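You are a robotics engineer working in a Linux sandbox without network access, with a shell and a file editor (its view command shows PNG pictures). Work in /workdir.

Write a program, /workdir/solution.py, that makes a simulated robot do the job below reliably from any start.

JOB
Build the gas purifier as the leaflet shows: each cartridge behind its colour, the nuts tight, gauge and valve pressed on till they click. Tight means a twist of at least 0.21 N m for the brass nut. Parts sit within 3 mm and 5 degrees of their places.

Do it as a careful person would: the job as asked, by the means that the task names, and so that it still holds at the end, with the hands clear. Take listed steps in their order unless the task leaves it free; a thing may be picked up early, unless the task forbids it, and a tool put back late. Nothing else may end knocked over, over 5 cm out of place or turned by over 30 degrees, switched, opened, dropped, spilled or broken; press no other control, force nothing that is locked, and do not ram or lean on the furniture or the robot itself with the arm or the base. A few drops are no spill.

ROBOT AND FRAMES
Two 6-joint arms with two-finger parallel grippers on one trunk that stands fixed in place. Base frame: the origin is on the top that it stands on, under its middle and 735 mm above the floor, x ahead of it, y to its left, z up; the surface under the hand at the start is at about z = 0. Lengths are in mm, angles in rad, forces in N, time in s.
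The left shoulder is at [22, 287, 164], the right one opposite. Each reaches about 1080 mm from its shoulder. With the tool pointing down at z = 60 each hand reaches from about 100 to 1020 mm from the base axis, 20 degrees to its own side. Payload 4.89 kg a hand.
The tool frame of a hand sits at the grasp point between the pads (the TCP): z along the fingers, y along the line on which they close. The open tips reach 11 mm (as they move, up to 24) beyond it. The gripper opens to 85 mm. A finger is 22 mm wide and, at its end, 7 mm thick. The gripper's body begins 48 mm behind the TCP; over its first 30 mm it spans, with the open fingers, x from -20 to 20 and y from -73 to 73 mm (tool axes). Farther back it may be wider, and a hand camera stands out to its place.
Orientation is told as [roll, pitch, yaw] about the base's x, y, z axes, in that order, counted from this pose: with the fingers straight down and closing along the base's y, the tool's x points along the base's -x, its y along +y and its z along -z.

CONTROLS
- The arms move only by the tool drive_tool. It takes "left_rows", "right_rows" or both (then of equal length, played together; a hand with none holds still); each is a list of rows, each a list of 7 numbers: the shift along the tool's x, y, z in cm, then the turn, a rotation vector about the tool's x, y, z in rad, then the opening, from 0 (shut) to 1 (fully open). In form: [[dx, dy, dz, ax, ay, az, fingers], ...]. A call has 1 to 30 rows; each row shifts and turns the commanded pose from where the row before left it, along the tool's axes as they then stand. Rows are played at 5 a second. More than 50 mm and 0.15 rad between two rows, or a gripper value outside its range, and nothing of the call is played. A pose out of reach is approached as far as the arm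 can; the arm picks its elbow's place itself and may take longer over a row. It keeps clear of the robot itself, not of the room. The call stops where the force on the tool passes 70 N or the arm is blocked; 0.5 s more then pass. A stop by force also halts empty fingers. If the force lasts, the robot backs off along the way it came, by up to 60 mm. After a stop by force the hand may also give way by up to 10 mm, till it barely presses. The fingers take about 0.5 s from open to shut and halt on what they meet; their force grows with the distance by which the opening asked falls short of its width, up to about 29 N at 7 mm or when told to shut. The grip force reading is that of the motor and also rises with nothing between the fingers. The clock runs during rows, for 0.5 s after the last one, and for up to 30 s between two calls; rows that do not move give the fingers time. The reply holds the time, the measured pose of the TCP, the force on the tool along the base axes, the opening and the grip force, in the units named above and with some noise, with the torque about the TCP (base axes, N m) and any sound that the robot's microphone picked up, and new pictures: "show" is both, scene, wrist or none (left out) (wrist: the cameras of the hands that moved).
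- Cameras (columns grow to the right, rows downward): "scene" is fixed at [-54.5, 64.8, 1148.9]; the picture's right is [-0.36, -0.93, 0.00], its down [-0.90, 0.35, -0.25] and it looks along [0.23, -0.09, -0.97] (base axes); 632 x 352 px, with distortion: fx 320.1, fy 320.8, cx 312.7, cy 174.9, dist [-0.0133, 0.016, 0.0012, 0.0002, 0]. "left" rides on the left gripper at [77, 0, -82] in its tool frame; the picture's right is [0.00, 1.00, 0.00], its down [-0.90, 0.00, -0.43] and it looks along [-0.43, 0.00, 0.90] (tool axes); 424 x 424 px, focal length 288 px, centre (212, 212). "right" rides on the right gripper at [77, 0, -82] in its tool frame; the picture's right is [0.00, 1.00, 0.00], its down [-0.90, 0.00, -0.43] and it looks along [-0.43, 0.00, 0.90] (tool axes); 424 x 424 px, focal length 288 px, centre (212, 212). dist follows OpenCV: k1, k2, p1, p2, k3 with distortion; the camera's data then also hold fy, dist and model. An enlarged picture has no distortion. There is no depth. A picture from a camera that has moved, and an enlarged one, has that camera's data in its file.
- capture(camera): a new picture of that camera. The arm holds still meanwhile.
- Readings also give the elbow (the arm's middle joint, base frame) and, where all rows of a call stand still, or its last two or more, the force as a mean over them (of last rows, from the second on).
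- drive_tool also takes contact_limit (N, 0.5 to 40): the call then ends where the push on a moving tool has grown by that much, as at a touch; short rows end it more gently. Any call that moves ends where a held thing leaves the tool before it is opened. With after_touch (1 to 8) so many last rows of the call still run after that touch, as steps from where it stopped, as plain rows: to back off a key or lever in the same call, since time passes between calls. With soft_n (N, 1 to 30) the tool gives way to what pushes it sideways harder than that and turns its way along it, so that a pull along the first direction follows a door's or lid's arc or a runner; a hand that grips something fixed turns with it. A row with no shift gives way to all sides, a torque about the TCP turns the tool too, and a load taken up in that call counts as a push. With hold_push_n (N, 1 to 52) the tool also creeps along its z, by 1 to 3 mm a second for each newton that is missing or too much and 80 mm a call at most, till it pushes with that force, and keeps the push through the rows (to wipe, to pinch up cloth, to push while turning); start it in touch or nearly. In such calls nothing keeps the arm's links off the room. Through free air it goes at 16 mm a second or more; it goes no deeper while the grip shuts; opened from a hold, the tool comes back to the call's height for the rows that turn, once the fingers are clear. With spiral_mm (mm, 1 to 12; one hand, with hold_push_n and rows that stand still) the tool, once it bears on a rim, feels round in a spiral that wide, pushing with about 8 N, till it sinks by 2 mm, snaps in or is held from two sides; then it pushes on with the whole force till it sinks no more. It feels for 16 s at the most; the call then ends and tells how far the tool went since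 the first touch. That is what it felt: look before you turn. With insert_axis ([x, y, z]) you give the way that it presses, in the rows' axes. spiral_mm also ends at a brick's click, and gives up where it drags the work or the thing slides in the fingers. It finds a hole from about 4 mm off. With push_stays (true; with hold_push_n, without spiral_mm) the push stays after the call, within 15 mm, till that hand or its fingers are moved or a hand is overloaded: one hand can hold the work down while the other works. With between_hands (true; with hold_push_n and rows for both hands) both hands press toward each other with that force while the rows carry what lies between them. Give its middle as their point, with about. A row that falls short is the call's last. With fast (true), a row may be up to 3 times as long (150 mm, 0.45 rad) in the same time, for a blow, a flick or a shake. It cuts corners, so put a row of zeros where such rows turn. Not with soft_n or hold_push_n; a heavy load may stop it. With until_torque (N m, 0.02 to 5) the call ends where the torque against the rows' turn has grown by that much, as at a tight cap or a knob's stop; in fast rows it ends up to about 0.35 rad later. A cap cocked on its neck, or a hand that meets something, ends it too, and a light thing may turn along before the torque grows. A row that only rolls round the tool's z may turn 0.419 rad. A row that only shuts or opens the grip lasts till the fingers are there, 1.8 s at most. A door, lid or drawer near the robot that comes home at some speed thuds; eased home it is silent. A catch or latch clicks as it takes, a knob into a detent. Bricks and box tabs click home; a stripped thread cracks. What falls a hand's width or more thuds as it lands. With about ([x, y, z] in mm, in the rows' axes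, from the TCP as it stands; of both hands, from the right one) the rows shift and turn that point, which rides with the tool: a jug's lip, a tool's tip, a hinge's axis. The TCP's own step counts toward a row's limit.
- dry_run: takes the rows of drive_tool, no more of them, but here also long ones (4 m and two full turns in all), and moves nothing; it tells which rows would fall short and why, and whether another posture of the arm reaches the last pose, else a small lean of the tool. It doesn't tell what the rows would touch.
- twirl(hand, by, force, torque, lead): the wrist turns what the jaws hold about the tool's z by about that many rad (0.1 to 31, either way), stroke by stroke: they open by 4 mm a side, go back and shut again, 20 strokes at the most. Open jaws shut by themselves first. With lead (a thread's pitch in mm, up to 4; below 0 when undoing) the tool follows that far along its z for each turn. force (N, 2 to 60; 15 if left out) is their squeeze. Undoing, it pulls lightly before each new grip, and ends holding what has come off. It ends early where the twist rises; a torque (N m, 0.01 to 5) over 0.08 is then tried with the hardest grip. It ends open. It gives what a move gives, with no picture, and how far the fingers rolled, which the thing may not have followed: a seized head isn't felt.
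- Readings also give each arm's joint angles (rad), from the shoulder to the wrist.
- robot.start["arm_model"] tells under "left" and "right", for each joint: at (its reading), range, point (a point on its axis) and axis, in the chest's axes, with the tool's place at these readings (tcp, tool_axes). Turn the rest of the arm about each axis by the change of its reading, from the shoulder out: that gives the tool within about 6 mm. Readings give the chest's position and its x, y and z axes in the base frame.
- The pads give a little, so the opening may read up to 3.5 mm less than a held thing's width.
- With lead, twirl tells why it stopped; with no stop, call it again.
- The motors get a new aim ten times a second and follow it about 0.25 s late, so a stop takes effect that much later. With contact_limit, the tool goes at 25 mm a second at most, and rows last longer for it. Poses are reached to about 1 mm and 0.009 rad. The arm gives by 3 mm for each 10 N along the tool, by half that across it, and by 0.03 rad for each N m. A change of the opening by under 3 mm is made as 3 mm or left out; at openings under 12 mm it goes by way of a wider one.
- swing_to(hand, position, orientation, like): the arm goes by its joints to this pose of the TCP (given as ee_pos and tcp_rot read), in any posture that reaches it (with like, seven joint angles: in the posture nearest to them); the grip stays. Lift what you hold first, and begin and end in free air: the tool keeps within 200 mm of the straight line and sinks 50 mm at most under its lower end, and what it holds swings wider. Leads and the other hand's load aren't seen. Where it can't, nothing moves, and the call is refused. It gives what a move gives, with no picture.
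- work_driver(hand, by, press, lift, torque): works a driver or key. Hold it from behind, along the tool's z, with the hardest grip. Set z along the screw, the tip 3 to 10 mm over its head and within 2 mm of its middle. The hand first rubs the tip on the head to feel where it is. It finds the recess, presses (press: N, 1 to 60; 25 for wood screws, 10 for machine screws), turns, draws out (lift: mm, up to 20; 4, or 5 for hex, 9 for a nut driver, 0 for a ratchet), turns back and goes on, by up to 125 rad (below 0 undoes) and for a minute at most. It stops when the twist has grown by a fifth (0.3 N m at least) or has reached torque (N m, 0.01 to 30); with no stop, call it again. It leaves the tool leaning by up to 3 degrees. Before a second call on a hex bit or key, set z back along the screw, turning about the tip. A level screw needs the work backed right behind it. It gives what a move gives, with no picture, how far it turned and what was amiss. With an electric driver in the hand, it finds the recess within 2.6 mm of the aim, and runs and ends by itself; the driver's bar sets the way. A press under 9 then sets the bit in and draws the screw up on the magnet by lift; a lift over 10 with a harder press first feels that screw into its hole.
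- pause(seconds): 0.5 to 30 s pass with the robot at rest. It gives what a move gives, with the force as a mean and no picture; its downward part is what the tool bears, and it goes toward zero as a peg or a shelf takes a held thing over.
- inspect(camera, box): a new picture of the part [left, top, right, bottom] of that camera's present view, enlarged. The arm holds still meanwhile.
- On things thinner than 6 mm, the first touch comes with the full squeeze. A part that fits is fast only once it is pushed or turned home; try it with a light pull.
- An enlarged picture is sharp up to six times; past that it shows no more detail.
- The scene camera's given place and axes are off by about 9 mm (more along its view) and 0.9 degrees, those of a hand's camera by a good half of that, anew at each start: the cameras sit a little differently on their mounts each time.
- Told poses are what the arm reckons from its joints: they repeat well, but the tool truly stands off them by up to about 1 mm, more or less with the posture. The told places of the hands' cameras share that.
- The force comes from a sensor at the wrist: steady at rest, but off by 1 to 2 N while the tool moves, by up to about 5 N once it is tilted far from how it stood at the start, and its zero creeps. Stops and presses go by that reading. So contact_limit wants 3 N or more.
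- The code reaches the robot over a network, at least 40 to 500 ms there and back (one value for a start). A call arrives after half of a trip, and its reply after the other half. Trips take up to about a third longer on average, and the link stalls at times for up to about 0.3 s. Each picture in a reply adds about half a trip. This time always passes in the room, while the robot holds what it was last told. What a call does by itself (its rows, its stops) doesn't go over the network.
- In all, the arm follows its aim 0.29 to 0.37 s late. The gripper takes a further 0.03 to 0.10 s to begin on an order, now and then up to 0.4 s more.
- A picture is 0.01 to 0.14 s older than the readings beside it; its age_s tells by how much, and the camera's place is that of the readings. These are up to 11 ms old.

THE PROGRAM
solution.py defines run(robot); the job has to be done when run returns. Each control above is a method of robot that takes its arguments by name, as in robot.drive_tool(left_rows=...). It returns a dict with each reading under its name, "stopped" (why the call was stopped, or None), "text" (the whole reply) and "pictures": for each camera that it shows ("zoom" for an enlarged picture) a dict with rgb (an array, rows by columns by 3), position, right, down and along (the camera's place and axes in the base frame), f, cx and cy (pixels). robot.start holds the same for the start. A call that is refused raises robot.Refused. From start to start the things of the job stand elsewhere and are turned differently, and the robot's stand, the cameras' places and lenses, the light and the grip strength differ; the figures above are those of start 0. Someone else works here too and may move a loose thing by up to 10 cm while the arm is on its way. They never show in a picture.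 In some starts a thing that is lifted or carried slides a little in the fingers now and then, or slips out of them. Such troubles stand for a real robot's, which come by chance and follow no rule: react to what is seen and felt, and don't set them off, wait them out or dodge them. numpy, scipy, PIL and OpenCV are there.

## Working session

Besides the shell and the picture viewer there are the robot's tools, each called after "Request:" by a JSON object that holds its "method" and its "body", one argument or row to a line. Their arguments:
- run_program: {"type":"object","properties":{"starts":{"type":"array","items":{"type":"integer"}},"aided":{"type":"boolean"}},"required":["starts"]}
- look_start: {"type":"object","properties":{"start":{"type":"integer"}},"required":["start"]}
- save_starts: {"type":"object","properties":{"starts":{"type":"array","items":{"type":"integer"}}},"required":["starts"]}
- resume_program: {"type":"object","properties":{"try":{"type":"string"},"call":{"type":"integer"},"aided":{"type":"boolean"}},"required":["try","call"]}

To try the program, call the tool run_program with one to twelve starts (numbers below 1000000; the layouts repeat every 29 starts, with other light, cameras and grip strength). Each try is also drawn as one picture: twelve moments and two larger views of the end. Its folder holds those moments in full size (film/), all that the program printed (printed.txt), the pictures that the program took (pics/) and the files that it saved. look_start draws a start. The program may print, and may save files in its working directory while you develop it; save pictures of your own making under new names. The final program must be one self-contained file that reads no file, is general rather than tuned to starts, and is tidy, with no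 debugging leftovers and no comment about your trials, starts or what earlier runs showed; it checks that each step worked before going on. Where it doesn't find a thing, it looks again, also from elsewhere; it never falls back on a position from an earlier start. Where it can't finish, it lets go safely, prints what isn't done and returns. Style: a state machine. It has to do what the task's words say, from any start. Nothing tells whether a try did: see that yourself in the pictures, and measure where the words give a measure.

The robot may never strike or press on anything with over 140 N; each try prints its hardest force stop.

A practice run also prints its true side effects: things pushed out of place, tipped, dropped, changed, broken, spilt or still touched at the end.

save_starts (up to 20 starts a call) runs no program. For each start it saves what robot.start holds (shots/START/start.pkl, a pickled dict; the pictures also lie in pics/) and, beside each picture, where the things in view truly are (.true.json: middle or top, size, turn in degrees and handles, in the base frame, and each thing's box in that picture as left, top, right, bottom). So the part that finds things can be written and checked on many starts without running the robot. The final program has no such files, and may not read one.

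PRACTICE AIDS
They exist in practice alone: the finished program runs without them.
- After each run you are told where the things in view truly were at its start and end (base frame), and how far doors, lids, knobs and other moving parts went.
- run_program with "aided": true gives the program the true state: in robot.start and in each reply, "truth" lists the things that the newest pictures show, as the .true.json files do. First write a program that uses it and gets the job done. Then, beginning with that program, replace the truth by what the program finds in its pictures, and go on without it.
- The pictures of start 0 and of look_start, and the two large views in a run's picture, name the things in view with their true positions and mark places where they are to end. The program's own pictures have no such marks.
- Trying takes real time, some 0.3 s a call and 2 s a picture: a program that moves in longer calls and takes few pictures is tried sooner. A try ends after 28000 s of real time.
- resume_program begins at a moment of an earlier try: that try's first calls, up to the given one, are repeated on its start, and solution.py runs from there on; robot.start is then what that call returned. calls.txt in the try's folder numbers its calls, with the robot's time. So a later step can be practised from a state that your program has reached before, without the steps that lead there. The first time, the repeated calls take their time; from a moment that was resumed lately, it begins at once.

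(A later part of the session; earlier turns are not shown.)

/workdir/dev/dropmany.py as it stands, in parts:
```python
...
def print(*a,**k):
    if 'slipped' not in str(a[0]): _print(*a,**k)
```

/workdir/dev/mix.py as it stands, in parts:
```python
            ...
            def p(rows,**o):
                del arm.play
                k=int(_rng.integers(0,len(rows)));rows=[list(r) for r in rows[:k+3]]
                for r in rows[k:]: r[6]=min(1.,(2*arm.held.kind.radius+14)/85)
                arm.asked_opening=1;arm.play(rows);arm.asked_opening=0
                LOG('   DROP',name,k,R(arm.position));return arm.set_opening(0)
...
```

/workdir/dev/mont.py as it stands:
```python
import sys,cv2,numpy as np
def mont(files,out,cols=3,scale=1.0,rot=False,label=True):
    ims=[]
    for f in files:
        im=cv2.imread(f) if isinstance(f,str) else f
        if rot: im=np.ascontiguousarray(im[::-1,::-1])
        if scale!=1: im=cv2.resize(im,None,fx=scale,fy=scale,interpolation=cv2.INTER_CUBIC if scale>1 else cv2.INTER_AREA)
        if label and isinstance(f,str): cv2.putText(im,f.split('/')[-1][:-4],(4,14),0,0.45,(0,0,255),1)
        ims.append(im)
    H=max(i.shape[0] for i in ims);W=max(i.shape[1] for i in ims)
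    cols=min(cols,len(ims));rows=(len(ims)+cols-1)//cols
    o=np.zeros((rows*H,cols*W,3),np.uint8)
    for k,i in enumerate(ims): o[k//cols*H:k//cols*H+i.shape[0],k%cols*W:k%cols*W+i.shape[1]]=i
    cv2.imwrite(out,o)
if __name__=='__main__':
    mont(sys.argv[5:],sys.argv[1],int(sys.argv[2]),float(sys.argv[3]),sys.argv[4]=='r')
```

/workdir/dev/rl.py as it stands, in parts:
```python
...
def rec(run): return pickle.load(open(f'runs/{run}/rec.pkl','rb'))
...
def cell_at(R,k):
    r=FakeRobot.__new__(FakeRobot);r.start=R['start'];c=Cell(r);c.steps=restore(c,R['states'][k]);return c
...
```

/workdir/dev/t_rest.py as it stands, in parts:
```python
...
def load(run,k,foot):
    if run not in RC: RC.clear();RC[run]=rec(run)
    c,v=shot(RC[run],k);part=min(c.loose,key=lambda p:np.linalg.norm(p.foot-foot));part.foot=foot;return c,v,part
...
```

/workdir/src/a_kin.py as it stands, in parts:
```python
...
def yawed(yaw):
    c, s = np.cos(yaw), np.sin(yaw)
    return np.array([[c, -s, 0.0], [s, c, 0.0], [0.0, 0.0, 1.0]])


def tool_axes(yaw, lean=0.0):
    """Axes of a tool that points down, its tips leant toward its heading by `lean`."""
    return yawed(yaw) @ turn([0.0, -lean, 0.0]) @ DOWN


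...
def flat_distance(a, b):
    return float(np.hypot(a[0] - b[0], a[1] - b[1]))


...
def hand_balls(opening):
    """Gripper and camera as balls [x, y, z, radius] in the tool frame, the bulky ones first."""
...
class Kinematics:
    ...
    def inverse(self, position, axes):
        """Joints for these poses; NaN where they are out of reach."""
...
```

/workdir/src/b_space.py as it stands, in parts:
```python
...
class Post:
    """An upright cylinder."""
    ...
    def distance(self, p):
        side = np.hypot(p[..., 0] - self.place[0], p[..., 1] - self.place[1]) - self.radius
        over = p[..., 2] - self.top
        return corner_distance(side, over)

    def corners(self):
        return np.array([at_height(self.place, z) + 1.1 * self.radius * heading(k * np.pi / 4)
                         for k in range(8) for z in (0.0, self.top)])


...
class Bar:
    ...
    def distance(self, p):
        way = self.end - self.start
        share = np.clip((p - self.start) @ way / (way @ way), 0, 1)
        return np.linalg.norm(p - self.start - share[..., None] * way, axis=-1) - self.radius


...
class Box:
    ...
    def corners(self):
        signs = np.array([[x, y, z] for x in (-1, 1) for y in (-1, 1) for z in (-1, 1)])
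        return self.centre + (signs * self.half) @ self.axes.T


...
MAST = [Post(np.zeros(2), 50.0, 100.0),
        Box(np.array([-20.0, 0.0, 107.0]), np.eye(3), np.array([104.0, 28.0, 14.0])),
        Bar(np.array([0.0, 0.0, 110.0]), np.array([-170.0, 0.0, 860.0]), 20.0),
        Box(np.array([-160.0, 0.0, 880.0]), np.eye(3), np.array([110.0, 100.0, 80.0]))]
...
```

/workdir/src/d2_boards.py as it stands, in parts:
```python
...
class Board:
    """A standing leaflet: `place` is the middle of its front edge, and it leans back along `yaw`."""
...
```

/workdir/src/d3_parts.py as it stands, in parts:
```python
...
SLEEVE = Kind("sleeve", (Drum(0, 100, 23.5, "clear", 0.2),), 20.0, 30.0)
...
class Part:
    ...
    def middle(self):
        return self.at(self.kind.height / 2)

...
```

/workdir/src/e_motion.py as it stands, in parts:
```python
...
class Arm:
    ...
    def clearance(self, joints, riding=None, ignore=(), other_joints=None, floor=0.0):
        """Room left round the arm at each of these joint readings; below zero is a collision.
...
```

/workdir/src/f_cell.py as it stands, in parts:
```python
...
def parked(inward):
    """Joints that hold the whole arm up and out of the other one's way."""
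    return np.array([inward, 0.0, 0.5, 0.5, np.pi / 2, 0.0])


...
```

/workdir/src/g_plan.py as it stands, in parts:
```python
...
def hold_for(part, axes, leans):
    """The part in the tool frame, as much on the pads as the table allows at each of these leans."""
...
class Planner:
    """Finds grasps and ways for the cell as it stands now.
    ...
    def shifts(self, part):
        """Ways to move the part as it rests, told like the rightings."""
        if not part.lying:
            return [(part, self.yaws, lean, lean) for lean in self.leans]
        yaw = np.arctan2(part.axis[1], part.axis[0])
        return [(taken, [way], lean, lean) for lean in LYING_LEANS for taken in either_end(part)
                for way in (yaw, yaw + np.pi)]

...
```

```bash
cd /workdir && cat src/d3_parts.py; sed -n 1,75p src/d1_manifold.py
```

```text
# ---------------------------------------------------------------- the parts

@dataclass(frozen=True)
class Drum:
    """A cylinder on a part's axis, from `low` to `high` over the part's foot."""
    low: float
    high: float
    radius: float
    colour: str
    bevel: float = 1.0
    face: str = ""


@dataclass(frozen=True)
class Kind:
    """A part's shape from its foot up, with its widest drum last.

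    `seat` is the height of its foot when fitted; `pitches` are the slopes of its axis at which it can lie."""
    name: str
    drums: tuple
    bore: float
    seat: float
    pitches: tuple = (0.0,)

    @property
    def height(self):
        return self.drums[-1].high

    @property
    def radius(self):
        return self.drums[-1].radius

    @property
    def ends_alike(self):
        return len(self.drums) == 1

    @property
    def band(self):
        """The stretch of its length by which it is gripped."""
        return np.linspace(max(self.drums[-1].low, self.height - 30), self.height, 15)

    @property
    def marker(self):
        """The drum by whose colour it is found when it is not upright: the widest that is not bare steel."""
        return next(drum for drum in self.drums[::-1] if drum.colour != "steel")


CARTRIDGES = {colour: Kind(f"{name} cartridge", (Drum(0, 84, 15, colour),), 4.9, 38.0)
              for name, colour in zip(("drying", "oxygen", "carbon"), LABEL_COLOURS)}
SLEEVE = Kind("sleeve", (Drum(0, 100, 23.5, "clear", 0.2),), 20.0, 30.0)
LID = Kind("lid", (Drum(0, 7, 19.5, "black", 2.5), Drum(7, 21, 25, "black")), 5.0, 123.0)
NUT = Kind("brass nut", (Drum(0, 5, 9, "brass"), Drum(5, 17, 14, "brass")), 5.0, 144.0, (0.0, 0.75))
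GAUGE = Kind("gauge", (Drum(0, 17.5, 11.5, "brass"), Drum(17.5, 36, 20, "steel", 1.0, "dial")), 0.0, 35.0,
             (0.0, 0.41))
VALVE = Kind("relief valve", (Drum(0, 17, 11.5, "brass"), Drum(17, 24, 9, "brass"), Drum(24, 40, 14, "red")),
             0.0, 35.0, (0.1,))
FASTENERS = (NUT, GAUGE, VALVE)
TALL_PARTS = [*CARTRIDGES.values(), *[SLEEVE] * 3]
ALL_PARTS = [*TALL_PARTS, *[LID, NUT] * 3, GAUGE, VALVE]


@dataclass(eq=False)
class Part:
    """One part, with its axis running from its foot to its top."""
    kind: Kind
    foot: np.ndarray
    axis: np.ndarray

    @staticmethod
    def resting(kind, place, axis):
        """The part as it rests on the table with its middle over `place`."""
        flat = np.sqrt(max(1 - axis[2] ** 2, 0.0))
        lowest = min(end * axis[2] - drum.radius * flat for drum in kind.drums for end in (drum.low, drum.high))
        return Part(kind, at_height(at_height(place, 0) - axis * kind.height / 2, -lowest), np.array(axis, float))

    def settled(self):
        """The part as it comes to rest when it is let go like this."""
        pitch = min(self.kind.pitches, key=lambda slope: abs(np.sin(slope) - self.axis[2]))
        lying = np.cos(pitch) * unit(self.axis * [1, 1, 0]) + np.sin(pitch) * UP
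        return Part.resting(self.kind, self.middle, lying if self.lying else np.sign(self.axis[2]) * UP)

    def reversed(self):
        return Part(self.kind, self.at(self.kind.height), -self.axis)

    def at(self, height):
        return self.foot + height * self.axis

    @property
    def mark(self):
        return self.at((self.kind.marker.low + self.kind.marker.high) / 2)

    def out_of(self, place, axes):
        """The part, given in the frame with this place and these axes, in the base frame."""
        return Part(self.kind, place + axes @ self.foot, axes @ self.axis)

    def into(self, place, axes):
        return Part(self.kind, (self.foot - place) @ axes, self.axis @ axes)

    @property
    def middle(self):
        return self.at(self.kind.height / 2)

    @property
    def upright(self):
        return self.axis[2] > 0.9

    @property
    def lying(self):
        return abs(self.axis[2]) <= 0.9

    def distance(self, p):
        along = (p - self.middle) @ self.axis
        side = np.sqrt(np.maximum(dot(p - self.middle, p - self.middle) - along ** 2, 0)) - self.kind.radius
        return corner_distance(side, np.abs(along) - self.kind.height / 2)

    def corners(self):
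        angles = np.arange(16) * np.pi / 8
        ring = self.kind.radius * np.column_stack([np.cos(angles), np.sin(angles)]) @ across(self.axis)
        return np.vstack([self.foot + ring, self.at(self.kind.height) + ring])

    def balls(self):
        radius, height = self.kind.radius, self.kind.height
        inset = min(radius / 2, height / 2)
        return balls_along(self.at(inset), self.at(height - inset), np.hypot(radius, inset), 2 + int(height / 25))

    def colours_along(self, eye, rays):
        """The colour that each ray from the eye meets on the part, or '' if it misses."""
        start, speed = (eye - self.foot) @ self.axis, rays @ self.axis
        offset, drift = eye - self.at(start), rays - speed[:, None] * self.axis
        speed = np.where(np.abs(speed) < 1e-9, 1e-9, speed)
        rate = np.maximum(dot(drift, drift), 1e-12)
        closest = -(drift @ offset) / rate
        colours, nearest = np.full(len(rays), "", "U8"), np.full(len(rays), np.inf)
        for drum in self.kind.drums:
            half = np.sqrt(np.maximum(closest ** 2 - (offset @ offset - drum.radius ** 2) / rate, 0))
            first, last = np.sort([(drum.low - start) / speed, (drum.high - start) / speed], 0)
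            entry = np.maximum(first, closest - half)
            hit = (entry < np.minimum(last, closest + half)) & (entry < nearest)
            on_top = (first > closest - half) & (speed < 0)
            colours[hit] = np.where(on_top, drum.face or drum.colour, drum.colour)[hit]
            nearest[hit] = entry[hit]
        return colours


COLOUR_STEPS = {"brass": YELLOWER, "blue": -YELLOWER, "orange": np.array([1.0, -0.2, -0.8]),
                "red": np.array([1.0, -0.5, -0.5]), "black": -LIGHTER, "clear": np.array([-1.5, 0.6, 0.6]),
                "steel": ANY_STEP}


def rim_edges(drum, end, way, eye, inside):
    """The outline of one bevelled end of a drum, and where on it the wall faces the eye."""
    ring = ring_edges(end * UP, UP, drum.radius, inside, int(16 + 2.5 * drum.radius))
    normals = np.cross(ring.tangents, eye - ring.points)
    on_face = np.abs(normals[:, 2:]) > np.abs(dot(normals, ring.outward))[:, None]
    ring.points = ring.points - drum.bevel * np.where(on_face, ring.outward, way * UP)
    ring.outward = unit(ring.outward + way * UP)
    return ring, dot(ring.points * [1, 1, 0], unit(eye - ring.points)) / drum.radius


def part_edges(kind, eye):
    """The edges of a part that show from the eye, in the part's own frame."""
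    pieces = []
    for drum in kind.drums:
        inside = COLOUR_STEPS[drum.colour]
        own = [flank_edges((drum.low + drum.bevel) * UP, UP, drum.high - drum.low - 2 * drum.bevel, drum.radius,
                           eye, inside, 2.0)]
        for end, way in ((drum.low, -1), (drum.high, 1)):
            ring, faces_eye = rim_edges(drum, end, way, eye, inside)
            face_shows = (eye[2] - end) * way > 0
            own.append(ring.where(faces_eye < 0 if face_shows else faces_eye > 0))
            if face_shows and kind is NUT and end in (0, kind.height):
                own.append(ring_edges(end * UP, UP, drum.radius - drum.bevel, ANY_STEP, int(6 * drum.radius)))
        own = Edges.join(own)
        for other in kind.drums:
            if other is not drum:
                own = own.where(~hidden_by(own, eye, (other.low - 1.5) * UP, UP, other.high - other.low + 3,
                                           other.radius + 0.5))
        pieces.append(own)
    end = kind.height if eye[2] > kind.height else 0.0
    if kind is SLEEVE:
        rim = ring_edges(end * UP, UP, kind.radius, ANY_STEP, 60)
        pieces += [rim.where(facing(rim, eye) > 0), ring_edges(end * UP, UP, kind.bore, ANY_STEP, 60)]
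    elif kind.bore and abs(unit(eye - end * UP)[2]) > 0.4:
        pieces.append(ring_edges(end * UP, UP, kind.bore, ANY_STEP if kind is NUT else -LIGHTER, 20))
    return Edges.join(pieces)


# ---------------------------------------------------------------- the manifold

# Its own frame: the origin is on the table under the middle rod, x toward its back, y toward the gauge.
BLOCK_FRONT, BLOCK_BACK, BLOCK_SIDE, BLOCK_TOP = -88.0, 40.0, 124.0, 30.0
ROD_RADIUS, ROD_TOP = 4.0, 155.0
RODS = ((0.0, 80.0), (0.0, 0.0), (0.0, -80.0))
BOSS_RADIUS, BOSS_TOP = 18.0, 42.0
PORT_AHEAD, PORT_SIDE, PORT_RADIUS, PORT_TOP = -64.0, 40.0, 4.5, 51.0
GAUGE_PORT, RELIEF_PORT = (PORT_AHEAD, PORT_SIDE), (PORT_AHEAD, -PORT_SIDE)
HEX_RADIUS, HEX_TOP = 10.2, 38.4
LABEL_COLOURS = ("blue", "orange", "black")


def manifold_edges(eye):
    corners = np.array([[BLOCK_FRONT, -BLOCK_SIDE, BLOCK_TOP], [BLOCK_BACK, -BLOCK_SIDE, BLOCK_TOP],
                        [BLOCK_BACK, BLOCK_SIDE, BLOCK_TOP], [BLOCK_FRONT, BLOCK_SIDE, BLOCK_TOP]])
    pieces = []
    for start, end in zip(corners, np.roll(corners, -1, 0)):
        edge = line_edges(start, end, unit(np.cross(end - start, UP)), LIGHTER)
        pieces += [edge.where(facing(edge, eye) > 0.1),
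                   line_edges(start, end, edge.outward[0], ANY_STEP).where(facing(edge, eye) < -0.02)]
    for _, y in RODS:
        for z, inside in ((BOSS_TOP, LIGHTER), (BLOCK_TOP, -LIGHTER)):
            ring = ring_edges(np.array([0.0, y, z]), UP, BOSS_RADIUS, inside)
            pieces.append(ring.where(facing(ring, eye) > 0.15))
        pieces.append(flank_edges(np.array([0.0, y, BOSS_TOP + 5]), UP, ROD_TOP - BOSS_TOP - 20, ROD_RADIUS,
                                  eye, -LIGHTER))
    for y in (-PORT_SIDE, PORT_SIDE):
        corners = [np.array([PORT_AHEAD, y, 0.0]) + HEX_RADIUS * heading(k * np.pi / 3) for k in range(7)]
        for start, end in zip(corners, corners[1:]):
            outward = unit(np.cross(end - start, UP))
            z = BLOCK_TOP if outward @ (eye - start) > 0 else HEX_TOP
            edge = line_edges(start + z * UP, end + z * UP, outward, YELLOWER, 2.5)
            pieces.append(edge.where(~hidden_by(edge, eye, np.array([PORT_AHEAD, y, HEX_TOP]), UP,
                                                PORT_TOP - HEX_TOP + 1, PORT_RADIUS + 1)))
    return Edges.join(pieces)


def level_pose(values):
    """The pose of an upright thing from x, y, yaw and, if given, its height over the table."""
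    return np.array([values[0], values[1], values[3] if len(values) > 3 else 0.0]), yawed(values[2])


def spot_manifold(view):
    """The manifold's x, y and yaw from its pair of brass ports, and how well its edges agree."""
    count, _, stats, centres = cv2.connectedComponentsWithStats(
        ((view.colour("brass") > 75) & view.open).astype(np.uint8))
    spots = view.on_level(centres[1:], HEX_TOP + 2)
    ports = [spot for spot, area in zip(spots, stats[1:, cv2.CC_STAT_AREA])
             if 100 < area * view.pixel_size(spot) ** 2 < 900]
    best, best_share = None, 0.0
    for gauge_port in ports:
        for valve_port in ports:
            if abs(flat_distance(gauge_port, valve_port) - 2 * PORT_SIDE) < 8:
                side = gauge_port - valve_port
                yaw = np.arctan2(-side[0], side[1])
                start = np.array([*((gauge_port + valve_port) / 2 - PORT_AHEAD * heading(yaw))[:2], yaw])
                values, share = fit_pose([view], manifold_edges, level_pose, start, np.array([5.0, 5.0, 0.05]),
                                         (5, 3, 2))
                shown = view.sample(view.open, view.project(
                    level_pose(values)[0] + manifold_edges(1e3 * UP).points @ yawed(values[2]).T)[None]).mean()
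                if share * min(1.0, shown / 0.7) > best_share:
                    best, best_share = values, share * min(1.0, shown / 0.7)
    return best, best_share


class Manifold:
    """Where the manifold stands, for each hand as that hand reckons."""

    def __init__(self, values):
        self.by_hand = {hand: np.append(values[:3], 0.0) for hand in HANDS}
        self.views = []
        self.stand_at(values)
```

```bash
cd /workdir && ls runs | grep -E "start(23|52|81)$"; ls runs/035_start23 runs/024_start23; head -5 runs/035_start23/log.txt | cut -c1-900; ls dev; cat src/d2_boards.py; sed -n 75,166p src/d1_manifold.py
```

```text
007_start23
024_start23
033_start23
035_start23
runs/024_start23:
calls.txt
film
film.png
log.txt
pics
printed.txt
rec.pkl
solution.py

runs/035_start23:
calls.txt
film
film.png
log.txt
pics
printed.txt
rec.pkl
solution.py
0 t0 s0 survey>CHOOSE cpu29 views 15 man [470.4, 193.27, 2.36] boards [([349.0, 273.0], 2.5)] sleeve[533.7, 13.5, 0.0] lid[576.5, 410.8, 0.0] carbon[292.0, 16.5, 0.0] oxygen[248.5, -178.5, 0.0] nut[663.3, 200.7, 0.0] lid[905.4, 406.2, 0.0] lid[580.5, 578.8, 0.0] nut[751.3, 196.7, 0.0] nut[846.6, 313.4, 0.0] sleeve[387.7, -103.2, 0.0] drying[220.0, 6.0, 0.0] sleeve[367.0, -251.2, 0.0] gauge[624.0, 354.5, 0.0] valve[693.7, 470.2, 11.5][-0.0, -0.995, 0.1] missing []
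33 t47 s15 choose>CALIBRATE cpu0 
34 t64 s15 recover>CHOOSE cpu0 
34 t64 s15 choose>CALIBRATE cpu0 
34 t64 s15 recover>CHOOSE cpu0 
an.py
b_drop.py
cell0.py
cell1.py
crop.py
data.py
drop.py
dropmany.py
drops.sh
e1.py
e10.py
e11.py
e12.py
e2.py
e3.py
e4.py
e5.py
e6.py
e7.py
e8.py
e9.py
full.py
lay.py
m1.py
man.pkl
mix.py
mont.py
off.py
p1.py
p2.py
p3.py
rec.py
rl.py
s1.py
sh.py
slips.py
sub.py
t_any.py
t_brd.py
t_brd2.py
t_det.py
t_dry.py
t_fit.py
t_flip.py
t_geo.py
t_held.py
t_held2.py
t_kin.py
t_man.py
t_p2.py
t_p3.py
t_plan.py
t_pr.py
t_pr2.py
t_relay.py
t_rest.py
t_rt.py
t_srv.py
t_tip.py
t_v18.py
why.py
whym2.py
whymove.py
whyplan.py
xlib.py


# ---------------------------------------------------------------- leaflets

def features(view):
    if "features" not in view.cache:
        grey = cv2.cvtColor(np.clip(view.tones() * 220, 0, 255).astype(np.uint8), cv2.COLOR_RGB2GRAY)
        keys, descriptors = cv2.SIFT_create(contrastThreshold=0.015, sigma=1.2).detectAndCompute(
            grey, view.open.astype(np.uint8))
        rays = unit(view.rays(np.array([key.pt for key in keys]).reshape(-1, 2) - 0.25))
        view.cache["features"] = rays.astype(np.float32), descriptors
    return view.cache["features"]


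def raised_points(views):
    """Points well above the table, triangulated from the features that two views share."""
    points = [np.zeros((0, 3))]
    for k, first in enumerate(views):
        for second in views[:k]:
            base = (second.place - first.place).astype(np.float32)
            (rays_a, marks_a), (rays_b, marks_b) = features(first), features(second)
            if np.linalg.norm(base) < 60 or min(len(rays_a), len(rays_b)) < 2:
                continue
            cosine = rays_a @ rays_b.T
            sine2 = np.maximum(1 - cosine ** 2, 1e-6)
            depth_a = ((rays_a @ base)[:, None] - cosine * (rays_b @ base)) / sine2
            z = float(first.place[2]) + depth_a * rays_a[:, 2:]
            off_plane = np.abs(unit(np.cross(base, rays_a)).astype(np.float32) @ rays_b.T)
            possible = (off_plane < 0.03) & (sine2 > 0.01) & (depth_a > 80) & (z > -30) & (z < 330)
            unlike = np.sqrt(np.maximum(dot(marks_a, marks_a)[:, None] - 2 * marks_a @ marks_b.T
                                        + dot(marks_b, marks_b), 0))
            unlike = np.where(possible, unlike, 420.0)
            best, next_best = np.partition(unlike, 1, axis=1)[:, :2].T
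            match = unlike.argmin(1)
            good = (best < 0.75 * next_best) & (unlike.argmin(0)[match] == np.arange(len(match)))
            points.append(first.place + depth_a[good, match[good]][:, None] * rays_a[good])
    points = np.vstack(points)
    return points[(points[:, 2] > 15) & (np.hypot(points[:, 0], points[:, 1]) < 1400)]


BOARD_WIDTH, BOARD_TOP, BOARD_SLOPE, BOARD_DEPTH = 420.0, 265.0, 0.51, 193.0


@dataclass(eq=False)
class Board:
    """A standing leaflet: `place` is the middle of its front edge, and it leans back along `yaw`."""
    place: np.ndarray
    yaw: float
    half_width: float

    def distance(self, p):
        x, y, z = np.moveaxis((p - self.place) @ yawed(self.yaw), -1, 0)
        back_slope = (BOARD_DEPTH - BOARD_SLOPE * BOARD_TOP) / BOARD_TOP
        section = np.max([(BOARD_SLOPE * z - x) / np.hypot(1, BOARD_SLOPE), z - BOARD_TOP,
                          (x - BOARD_DEPTH + back_slope * z) / np.hypot(1, back_slope)], 0)
        return corner_distance(section, np.abs(y) - self.half_width)

    def corners(self):
        section = [(0.0, 0.0), (BOARD_SLOPE * BOARD_TOP, BOARD_TOP), (BOARD_DEPTH, 0.0)]
        local = [[x, side * self.half_width, z] for x, z in section for side in (-1, 1)]
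        return self.place + np.array(local) @ yawed(self.yaw).T


def find_boards(points):
    """The leaning sheets in a cloud of points."""
    boards = []
    while len(points) > 30 and len(boards) < 3:
        most, best = 0, None
        for yaw in np.radians(np.arange(0, 360, 2)):
            x, y, z = (points @ yawed(yaw)).T
            counts, xs, ys = np.histogram2d(x - BOARD_SLOPE * z, y, (500, 150), [[-1500, 1500]] * 2,
                                            weights=np.minimum(z / 100, 1))
            counts = ndimage.uniform_filter(counts, (3, 21), mode="constant") * 63
            i, j = np.unravel_index(counts.argmax(), counts.shape)
            if counts[i, j] > most:
                most, best = counts[i, j], (yaw, xs[i] + 3, ys[j] + 10)
        if most < 25:
            break
        yaw, front, middle = best
        for _ in range(4):
            x, y, z = (points @ yawed(yaw)).T
            on = (np.abs(x - BOARD_SLOPE * z - front) < 12) & (np.abs(y - middle) < 235) & (z < BOARD_TOP + 15)
            slope = np.polyfit(y[on], (x - BOARD_SLOPE * z)[on], 1)[0]
            yaw -= slope
            x, y, z = (points[on] @ yawed(yaw)).T
            front, (low, high) = np.median(x - BOARD_SLOPE * z), np.percentile(y, [0.7, 99.3])
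            middle = (low + high) / 2
        unseen = max(0.0, BOARD_WIDTH - 35 - (high - low)) / 2
        board = Board(yawed(yaw) @ [front, middle, 0.0], yaw, BOARD_WIDTH / 2 + 4 + unseen)
        patches = np.unique(np.column_stack([y, z]) // 40, axis=0, return_counts=True)[1]
        spine = board.place + np.linspace([95.0, -190.0, 50.0], [95.0, 190.0, 50.0], 12) @ yawed(yaw).T
        if (z > 130).sum() < 30 or (patches > 1).sum() < 12 or any(b.distance(spine).min() < 0 for b in boards):
            break
        boards.append(board)
        points = points[(board.distance(points) > 40) & ~on]
    return boards
        self.stand_at(values)

    def stand_at(self, values):
        """Sets up its solids: the block, the lugs and hose nipples on its ends, the rods and the ports."""
        self.values = np.array(values[:3], float)
        self.block = [self.box([BLOCK_FRONT, -BLOCK_SIDE, 0], [BLOCK_BACK, BLOCK_SIDE, BLOCK_TOP]),
                      self.box([-38, -BLOCK_SIDE - 22, 0], [32, BLOCK_SIDE + 22, 24])]
        self.pins = {spot: Post(self.point([*spot, 0]), ROD_RADIUS, ROD_TOP) for spot in RODS}
        self.pins.update({spot: Post(self.point([*spot, 0]), PORT_RADIUS, PORT_TOP)
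                          for spot in (GAUGE_PORT, RELIEF_PORT)})
        self.solids = self.block + list(self.pins.values())

    @property
    def yaw(self):
        return self.values[2]

    def point(self, local, hand=None):
        place, axes = level_pose(self.values if hand is None else self.by_hand[hand])
        return place + np.asarray(local, float) @ axes.T

    def box(self, low, high):
        low, high = np.array(low, float), np.array(high, float)
        return Box(self.point((low + high) / 2), yawed(self.yaw), (high - low) / 2)

    def envelope(self):
        return self.box([BLOCK_FRONT, -BLOCK_SIDE, 0], [BLOCK_BACK, BLOCK_SIDE, ROD_TOP])

    def add_view(self, view):
        """Keeps a view for the calibration if the manifold shows well in it."""
        values, share = spot_manifold(view)
        if share < 0.5 or flat_distance(values, self.values) > 40:
            values, share = fit_pose([view], manifold_edges, level_pose, self.by_hand[view.arm.name],
                                     np.array([8.0, 8.0, 0.02, 4.0]), (12, 8, 5, 3, 2))
        if share >= 0.5:
            self.views.append((view, values))
        return share >= 0.5

    def calibrate(self, arms):
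        """Solves for the manifold's pose and for how both cameras sit on their mounts."""
        spread = np.array([1e3, 1e3, 10.0] + [4.0, 4.0, 4.0, 0.007, 0.007, 0.007, 0.8, 0.8, 0.002, 0.6] * 2)
        start = np.concatenate([self.values, np.zeros(20)])
        values, poses = start, [pose for _, pose in self.views]

        def of_hand(v, hand):
            own = v[3 + 10 * HANDS.index(hand):][:10]
            return own[:6], np.append(v[:3], 0.0) + own[6:]

        for reach in (4, 3, 2):
            sightings = []
            for (view, _), pose in zip(self.views, poses):
                place, axes = level_pose(pose)
                sightings.append(sight_edges(view, manifold_edges((view.place - place) @ axes), place, axes, reach))

            def misfit(v):
                parts = []
                for s in sightings:
                    error, pose = of_hand(v, s.view.arm.name)
                    parts.append(s.misfit(*level_pose(pose), error) * s.weights)
                return np.concatenate(parts)

            values = robust_fit(misfit, values, lambda v: 1.5 * (v - start) / spread, 30.0 if reach == 4 else 1.5)
            values = robust_fit(misfit, values, lambda v: 1.5 * (v - start) / spread, 1.0)
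            for hand in HANDS:
                arms[hand].mount_error, self.by_hand[hand] = of_hand(values, hand)
            for view, _ in self.views:
                view.refresh()
            poses = [self.by_hand[view.arm.name] for view, _ in self.views]
        self.stand_at(values)
        self.views = [(view, pose) for (view, _), pose in zip(self.views, poses)]
        return float(np.median(np.abs(misfit(values))))

    def read_labels(self):
        """The colour on the front of the block before each rod, or None while that is in doubt."""
        total, weight = np.zeros((2, len(RODS), len(LABEL_COLOURS)))
        for view, _ in self.views:
            for k, (_, side) in enumerate(RODS):
                points = self.point([[BLOCK_FRONT, side + y, z] for y in range(-32, 33, 4) for z in (10, 15, 20)],
                                    view.arm.name)
                squareness = unit(points[0] - view.place) @ heading(self.yaw)
                if squareness > 0.2:
                    pixels = view.project(points)[None]
                    shown = squareness * view.sample(view.open, pixels)[0]
                    red, _, blue = view.sample(view.tones(), pixels)[0].T
                    tint = (red - blue) / (red + blue + 0.1)
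                    total[k] += [shown @ step_up(-tint, 0.08, 0.2), shown @ step_up(tint, 0.08, 0.2),
                                 shown @ step_up(np.abs(tint), 0.2, 0.08)]
                    weight[k] += shown.sum()
        shares = total / (weight + 5)
        ranked = sorted(permutations(range(3)), key=lambda order: -shares[range(3), order].sum())
        if shares[range(3), ranked[0]].sum() - shares[range(3), ranked[1]].sum() < 0.4:
            return None
        return [LABEL_COLOURS[k] for k in ranked[0]]
```

Request:
{"method": "look_start", "body": {
  "start": 23
}}

```text
t: 0.0
left_ee_pos: [367.3, 300.7, 384.9]
left_tcp_rot: [-0.002, 0.0, 0.0]
left_force: [0.0, 0.0, 0.0]
left_wrist_torque: [0.0, 0.0, 0.0]
left_opening: 85.3
left_finger_force: 0.0
left_joint angles: [-0.049, -0.445, 0.0, 1.812, 1.367, 1.569, -0.049]
left_elbow: [-122.0, 404.0, 548.0]
right_ee_pos: [555.7, -78.5, 339.9]
right_tcp_rot: [0.002, 0.0, 0.0]
right_force: [0.0, 0.0, 0.0]
right_wrist_torque: [0.0, 0.0, 0.0]
right_opening: 85.3
right_finger_force: 0.1
right_joint angles: [0.379, 0.225, 0.0, 1.337, 1.56, 1.569, 0.379]
right_elbow: [145.0, -379.1, 578.0]
chest position: [-0.1, 0.1, 164.0]
chest axes: [[1.0, -0.0002, 0.0], [0.0002, 1.0, 0.0], [0.0, 0.0, 1.0]]
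pictures: runs/038_start23/pics/000_scene.png, runs/038_start23/pics/000_right.png, runs/038_start23/pics/000_left.png
```

View /workdir/runs/024_start23/film.png

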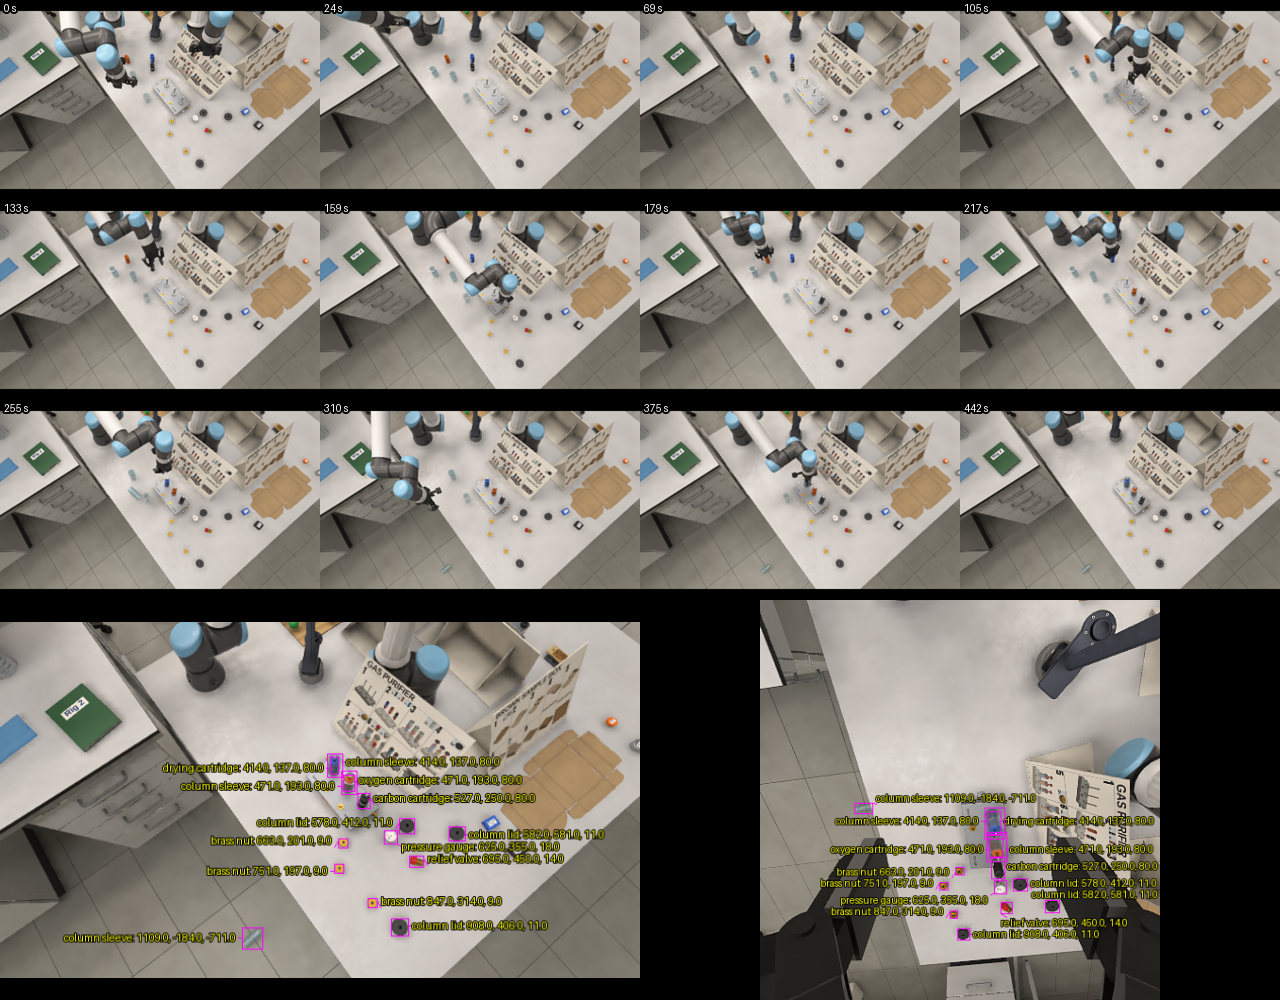

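```bash
cd /workdir && cat dev/t_flip.py dev/t_any.py dev/e12.py; python3 - <<'E'
import pickle
s=pickle.load(open('shots/23/start.pkl','rb'));import pprint;pprint.pprint(s['arm_model']['left'],width=200,compact=True)
E
```

```text
exec(open('dev/rl.py').read())
def flipped(p): return Part.resting(p.kind,p.middle,-p.axis)
def best_fit(view,part,others,within):
    usable=view.without(in_front_of(view,part,others));shift,score,shown=best_shift(view,usable,part,within);out=[]
    for start in [shift,np.zeros(3)]+[shift+3.5*heading(k*np.pi/3) for k in range(6)]:
        def pose_of(values):
            axis=yawed(values[2])@part.axis
            return part.middle+start+[*values[:2],0.0]-axis*part.kind.height/2,axis
        f,sh=fit_part(view,usable,part.kind,pose_of,[5.,5.,.3]);out.append((sh,f))
    sh,f=max(out,key=lambda o:o[0]);return sh,score,f
import re
ims=[]
for run in sys.argv[1:]:
    R=rec(run);log=open(f'runs/{run}/log.txt').read().split('\n')
    for i,l in enumerate(log):
        m=re.match(r'\d+ t\d+ s(\d+) approach>GRASP cpu\d+ (\w+)\[([^\]]*)\](\[[^\]]*\])?',l)
        if not m or m[2] not in('lid','nut','gauge','valve') or m[4]: continue
        kind={'lid':LID,'nut':NUT,'gauge':GAUGE,'valve':VALVE}[m[2]];foot=np.array(eval(m[3]))
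        res=[]
        for k in(0,1):
            c,v=shot(R,int(m[1])+k);p=Part(kind,foot,UP);oth=c.fixed()+[q for q in c.loose if flat_distance(q.foot,foot)>20]
            a,b=best_fit(v,p,oth,6),best_fit(v,flipped(p),oth,6);t=true_part(v,p)
            res.append(f"up {a[0]:.2f} ({a[1]:.2f}) flip {b[0]:.2f} ({b[1]:.2f})")
            if k and t and t.get('tilt',0)>90 and len(ims)<4: ims+= [show(v,a[2]),show(v,b[2])]
        print(run,m[1],m[2],t and t.get('tilt'),' | '.join(res))
if ims: mont(ims,'v/a.png',2) 
exec(open('dev/rl.py').read())
import re
def tilt(p): return round(float(np.degrees(np.arccos(np.clip(p.axis[2],-1,1)))))
KN={'lid':LID,'nut':NUT,'gauge':GAUGE,'valve':VALVE,'sleeve':SLEEVE,**{k.name.split()[0]:k for k in CARTRIDGES.values()}}
odd=sys.argv[1]=='odd'
for run in sys.argv[2:]:
    R=rec(run);log=open(f'runs/{run}/log.txt').read().split('\n')
    for i,l in enumerate(log):
        m=re.match(r'\d+ t\d+ s(\d+) approach>GRASP cpu\d+ (\w+)\[([^\]]*)\](\[[^\]]*\])?',l)
        if not m: continue
        kind=KN[m[2]];foot=np.array(eval(m[3]));axis=unit(eval(m[4])) if m[4] else UP
        res=[]
        for k in(0,1):
            c,v=shot(R,int(m[1])+k);p=Part(kind,foot,axis);t=true_part(v,p)
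            if t is None or odd!=(t['tilt']>5): continue
            oth=c.fixed()+[q for q in c.loose if flat_distance(q.middle,p.middle)>20];u=v.without(in_front_of(v,p,oth))
            t0=time.process_time();a=fit_resting(v,u,p,6);out=[]
            ro=rests_of;groups=ro(kind)
            for g in groups:
                globals()['rests_of']=lambda k:[g];f,sh=fit_any_rest(v,u,p,6);globals()['rests_of']=ro
                ok=f is not None and abs(tilt(f)-t['tilt'])<12
                out.append(('*' if ok else '')+(f"{tilt(f)}:{sh:.2f}"+(f"({np.linalg.norm((f.middle-t['centre'])[:2]):.0f})" if ok else '') if f else '-'))
            res.append(f"now {a[1] if a[0] else 0:.2f} "+' '.join(out)+f' {time.process_time()-t0:.0f}s')
        if res: print(run[4:],m[1],m[2],t and t['tilt'],' | '.join(res),flush=True)
def _cal(j):
    c=j.cell;b=c.boards[0];arm=c.arms['right'];c.park(c.arms['left'])
    ridge=b.place+yawed(b.yaw)@[BOARD_SLOPE*BOARD_TOP,-60,BOARD_TOP]
    for dy in (np.pi/2,-np.pi/2):
        ax=tool_axes(b.yaw+dy);q=arm.kinematics.inverse(ridge+70*UP,ax)
        if not np.isnan(q).any() and arm.route(q) is not None: break
    arm.travel(q);c.look(arm);print('ridge',R(ridge),R(arm.position))
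    arm.set_opening(0)
    r=arm.feel(-UP,40,30);print('down',r,R(arm.position),R(arm.reading('force')));c.look(arm)
    arm.go(ridge+50*UP);front=-heading(b.yaw)
    arm.go(ridge+50*UP+60*front);arm.go(ridge-0*UP+60*front)
    r=arm.feel(-front,30,45);print('side',r,R(arm.position),R((arm.position-ridge)@front),R(arm.reading('force')));c.look(arm)
    print([t for t in TRUTH['last'] if 'leaflet' in t['name']])
    arm.go(arm.position+30*front);arm.go(arm.position+80*UP)
    return State.DONE
Job.calibrate=_cal
{'at': [-0.04974, -0.44541, 0.0, 1.81218, 1.36729, 1.56957, -0.04939],
 'axis': [[0.0, 0.0, -1.0], [-0.0497, 0.9988, 0.0], [0.0, 0.0, 0.0], [-0.0497, 0.9988, 0.0], [0.0497, -0.9988, 0.0], [0.9988, 0.0497, 0.0004], [-0.0005, 0.0012, 1.0]],
 'point': [[60.0, 420.0, 0.0], [66.9, 282.2, 0.0], [66.9, 282.2, 0.0], [-122.5, 403.9, 383.6], [260.9, 423.0, 463.0], [267.2, 296.1, 463.0], [367.1, 301.0, 363.0]],
 'range': [[-2.96706, 2.96706], [-1.65806, 1.95477], [0.0, 0.0], [0.03491, 2.86234], [-1.15192, 4.76475], [-2.96706, 2.96706], [-3.05433, 3.05433]],
 'slides': [False, False, False, False, False, False, False],
 'tcp': [367.2, 300.8, 221.0],
 'tool_axes': [[-1.0, -0.0004, -0.0005], [-0.0004, 1.0, -0.0012], [0.0005, -0.0012, -1.0]]}
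```

```bash
cd /workdir && cat dev/off.py; cat > dev/t_23.py <<'E'
exec(open('dev/t_relay.py').read())
R=rec('033_start23');print(len(R['states']),[(i,len(s['fitted'])) for i,s in enumerate(R['states'])])
c=cell_at(R,len(R['states'])-1);print([(b.place.round(),round(b.yaw,2),b.half_width) for b in c.boards],c.manifold.values.round(2));print([(p.kind.name,p.middle.round().tolist()) for p in c.loose])
E
python3 dev/t_23.py; tail -5 runs/033_start23/log.txt | cut -c1-200; cat runs/036_start0/printed.txt | cut -c1-400
```

```text
import pickle,json,sys,glob,time,os
sys.path.insert(0,'dev')
from mont import mont
for f in sorted(glob.glob('src/*.py')): exec(compile(open(f).read(),f,'exec'))
class FakeRobot:
    Refused=KeyError
    def __init__(s,n=0): s.start=pickle.load(open(f'shots/{n}/start.pkl','rb'))
def fcell(n=0):
    c=Cell(FakeRobot(n));c.floor=0;return c
def fview(c,p):
    c.readings=p['read'];arm=c.arms[p['cam']]
    v=View(p,arm,c.robot_balls(arm));v.tag=p['tag'];v.pic=p;return v
def setq(c,h,q,opening=85):
    a=c.arms[h];p,ax=a.kinematics.forward(np.array(q,float));r=dict(c.readings)
    r[h+'_joint angles']=[q[0],q[1],0,*q[2:]];r[h+'_ee_pos']=p;r[h+'_tcp_rot']=Rotation.from_matrix(ax@DOWN).as_euler('xyz');r[h+'_opening']=opening;c.readings=r
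def draw(view,pts,col=(0,0,255),im=None,k=2):
    if im is None:
        im=cv2.resize(np.clip(view.rgb[:,:,::-1]*np.where(view.open,1,.6)[...,None]+np.where(view.open,0,1)[...,None]*np.array([0,40,0]),0,255).astype(np.uint8),None,fx=k,fy=k,interpolation=cv2.INTER_CUBIC)
    for u in view.project(pts):
        if np.abs(u).max()<5000: cv2.circle(im,tuple(np.round(((u+.5)*k-.5)*8).astype(int)),7,col,-1,cv2.LINE_AA,3)
    return im
ridge [635.3, -163.3, 265.0] [635.9, -163.9, 335.9]
down True [635.6, -163.9, 278.2] [0.7, 0.0, -0.5]
side False [650.0, -163.6, 266.0] -14.7 [-1.5, -0.6, 2.2]
[{'name': 'purifier leaflet', 'centre': [613.0, -105.0, 134.0], 'size': [420.0, 193.0, 265.0], 'yaw': -87.0, 'tilt': 1, 'foot_top_z': [0.0, 268.0]}, {'name': 'box leaflet', 'centre': [930.0, -311.0, 133.0], 'size': [420.0, 193.0, 265.0], 'yaw': 0.0, 'tilt': 0, 'foot_top_z': [0.0, 265.0]}]Traceback (most recent call last):
  File "/workdir/dev/t_23.py", line 2, in <module>
    R=rec('033_start23');print(len(R['states']),[(i,len(s['fitted'])) for i,s in enumerate(R['states'])])
  File "<string>", line 3, in rec
FileNotFoundError: [Errno 2] No such file or directory: 'runs/033_start23/rec.pkl'
tail: cannot open 'runs/033_start23/log.txt' for reading: No such file or directory
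```

```bash
cd /workdir && cat > dev/t_23.py <<'E'
exec(open('dev/t_relay.py').read())
R=rec('024_start23');print([(i,len(s['fitted'])) for i,s in enumerate(R['states'])][:9])
k=[i for i,s in enumerate(R['states']) if len(s['fitted'])==5][0]
def base():
    c=cell_at(R,k);c.lost=[];c.loose=[p for p in c.loose if p.kind is not SLEEVE];return c
c=base();print([(b.place.round(),round(b.yaw,2),b.half_width) for b in c.boards],c.manifold.values.round(2));print([(p.kind.name,p.middle.round().tolist()) for p in c.loose])
T=[min(c.loose,key=lambda p:flat_distance(p.middle,t)) for t in((905,406),(580,579),(694,450),(847,313),(576,411))]
arm=c.arms['left'];b0=c.boards[0]
def room(part):
    P=Planner(c,[],False);best=-99
    for taken,yaws,lean,last in P.shifts(part):
        hold=hold_for(taken,tool_axes(yaws[0],lean),[lean,last])
        if hold is None: continue
        axes=np.array([tool_axes(y,lean) for y in yaws]);q=arm.kinematics.inverse(taken.foot-axes@hold.foot,axes)
        r=arm.clearance(q,hand_balls(2*part.kind.radius+22),[part],parked(-0.55),None);best=max(best,r.max())
    return round(best)
for dx,dy,dr in [(0,0,0),(-45,0,0),(-45,0,-.4),(-45,0,.4),(-80,0,0),(-100,0,0),(-130,0,0),(0,100,0),(0,150,0),(0,200,0),(-50,100,0),(-80,100,0),(-80,150,0),(-80,200,0),(-100,250,0),(-50,0,-.7),(-50,100,-.5)]:
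    mid=b0.place+yawed(b0.yaw)@[96+dx,dy,0];y=b0.yaw+dr
    c.boards[0]=b=Board(mid-yawed(y)@[96,0,0],y,b0.half_width)
    pts=np.vstack([np.linspace(p,q,20) for p in b.corners() for q in b.corners()])
    print(dx,dy,dr,[room(p) for p in T],'gap',[round(min(t.distance(pts).min() for t in g)) for g in (c.manifold.solids,c.loose,MAST,[Post(arm.kinematics.foot,80,200)])])
E
python3 dev/t_23.py
```

```text
[(0, 0), (1, 0), (2, 1), (3, 2), (4, 3), (5, 3), (6, 3), (7, 3), (8, 3)]
[(array([343., 263.,   0.]), np.float64(2.49), 214.0)] [471.11 193.61   2.36]
[('lid', [576.0, 411.0, 10.0]), ('lid', [906.0, 406.0, 10.0]), ('brass nut', [663.0, 201.0, 8.0]), ('brass nut', [751.0, 197.0, 8.0]), ('lid', [582.0, 580.0, 10.0]), ('brass nut', [847.0, 313.0, 8.0]), ('gauge', [624.0, 354.0, 18.0]), ('relief valve', [694.0, 450.0, 14.0])]
0 0 0 [-99, -99, -99, -99, -61] gap [87, 81, 130, 48]
-45 0 0 [-45, 1, -6, -32, 13] gap [42, 43, 137, 93]
-45 0 -0.4 [-99, -99, -99, -99, -99] gap [7, 57, 126, 54]
-45 0 0.4 [-34, 17, 13, -12, 36] gap [0, 116, 119, 89]
-80 0 0 [-24, 37, 22, -10, 19] gap [9, 23, 131, 128]
-100 0 0 [-5, 40, 40, 5, 19] gap [0, 20, 130, 148]
-130 0 0 [11, 40, 40, 21, 19] gap [-1, 20, 132, 178]
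0 100 0 [-99, -99, -99, -99, -61] gap [87, 149, 30, 48]
0 150 0 [-99, -99, -99, -99, -61] gap [87, 192, -6, 48]
0 200 0 [-99, -99, -99, -99, -61] gap [87, 238, -46, 48]
-50 100 0 [-38, 13, -1, -27, 23] gap [38, 127, 53, 98]
-80 100 0 [-24, 40, 22, -10, 40] gap [8, 121, 36, 128]
-80 150 0 [-24, 40, 22, -10, 40] gap [7, 171, -2, 128]
-80 200 0 [-12, 40, 22, -10, 40] gap [8, 220, -47, 128]
-100 250 0 [22, 40, 40, 16, 40] gap [-1, 249, -28, 148]
-50 0 -0.7 [-99, -99, -99, -99, -99] gap [-14, 51, 141, 4]
-50 100 -0.5 [-77, 7, -53, -62, -11] gap [-14, 144, 46, 90]
```

```bash
cd /workdir && sed -n 130,134p runs/037_start216/calls.txt | cut -c1-300; cat > dev/t_216.py <<'E'
exec(open('dev/rl.py').read())
from crop import *
R=rec('037_start216')
ims=[]
for k,p in enumerate(R['shots']):
    if p['cam']=='left' and k>38: print(k,p['tag'],np.round(p['read']['left_joint angles'],2).tolist(),np.round(p['read']['left_ee_pos']).tolist())
for s in R['states'][4:14]: print(s['call'],np.round(s['read']['left_joint angles'],2).tolist(),np.round(s['read']['left_ee_pos']).tolist())
E
python3 dev/t_216.py | head -40; cat dev/crop.py dev/mont.py
```

```text
130 317.7 s inspect
131 321.7 s drive_tool
132 325.8 s drive_tool
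133 327.8 s drive_tool
134 329.5 s drive_tool
50 examine [-1.62, 0.72, 0.0, 0.73, 1.33, 2.03, -1.31] [50.0, 1162.0, 306.0]
58 examine [-1.81, 0.57, 0.0, 0.85, 1.36, 1.68, -1.09] [-3.0, 1129.0, 332.0]
59 examine [-1.75, 0.5, 0.0, 1.02, 1.56, 1.68, 1.2] [39.0, 1133.0, 319.0]
112 [0.42, 0.0, 0.0, 0.5, 0.5, 1.57, 0.0] [270.0, 182.0, 691.0]
124 [0.42, 0.0, 0.0, 0.5, 0.5, 1.57, 0.0] [270.0, 182.0, 691.0]
133 [-1.84, 0.24, 0.0, 0.55, 0.62, 1.42, 0.2] [108.0, 885.0, 603.0]
139 [-1.87, 0.27, 0.0, 0.55, 0.78, 1.54, 0.32] [47.0, 930.0, 596.0]
145 [-1.84, 0.35, 0.0, 0.61, 0.84, 1.68, -0.36] [22.0, 968.0, 534.0]
151 [-1.87, 0.12, 0.0, 0.62, 0.69, 1.55, 0.09] [72.0, 847.0, 627.0]
158 [-1.85, 0.3, 0.0, 0.61, 0.83, 1.6, -0.13] [42.0, 952.0, 559.0]
165 [-1.9, 0.24, 0.0, 0.57, 0.75, 1.57, 0.07] [38.0, 910.0, 599.0]
171 [-1.91, 0.26, 0.0, 0.57, 0.76, 1.62, -0.27] [16.0, 917.0, 591.0]
183 [-2.1, -0.03, 0.0, 1.06, 1.08, 1.26, 0.69] [22.0, 900.0, 562.0]
exec(open('dev/rl.py').read())
def crop(run,k,pt=None,half=45,size=300,R=None):
    c,v=shot(R or rec(run),k);im=np.ascontiguousarray(v.rgb[:,:,::-1])
    if pt is not None:
        x,y=v.project(np.array(pt,float));h=half/v.pixel_size(np.array(pt,float));im=cv2.getRectSubPix(im,(int(2*h),int(2*h)),(float(x),float(y)))
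    im=cv2.resize(im,(size,size),interpolation=cv2.INTER_CUBIC);cv2.putText(im,f'{run[4:]} s{k}',(3,13),0,.45,(0,0,255),1);return im
import sys,cv2,numpy as np
def mont(files,out,cols=3,scale=1.0,rot=False,label=True):
    ims=[]
    for f in files:
        im=cv2.imread(f) if isinstance(f,str) else f
        if rot: im=np.ascontiguousarray(im[::-1,::-1])
        if scale!=1: im=cv2.resize(im,None,fx=scale,fy=scale,interpolation=cv2.INTER_CUBIC if scale>1 else cv2.INTER_AREA)
        if label and isinstance(f,str): cv2.putText(im,f.split('/')[-1][:-4],(4,14),0,0.45,(0,0,255),1)
        ims.append(im)
    H=max(i.shape[0] for i in ims);W=max(i.shape[1] for i in ims)
    cols=min(cols,len(ims));rows=(len(ims)+cols-1)//cols
    o=np.zeros((rows*H,cols*W,3),np.uint8)
    for k,i in enumerate(ims): o[k//cols*H:k//cols*H+i.shape[0],k%cols*W:k%cols*W+i.shape[1]]=i
    cv2.imwrite(out,o)
if __name__=='__main__':
    mont(sys.argv[5:],sys.argv[1],int(sys.argv[2]),float(sys.argv[3]),sys.argv[4]=='r')
```

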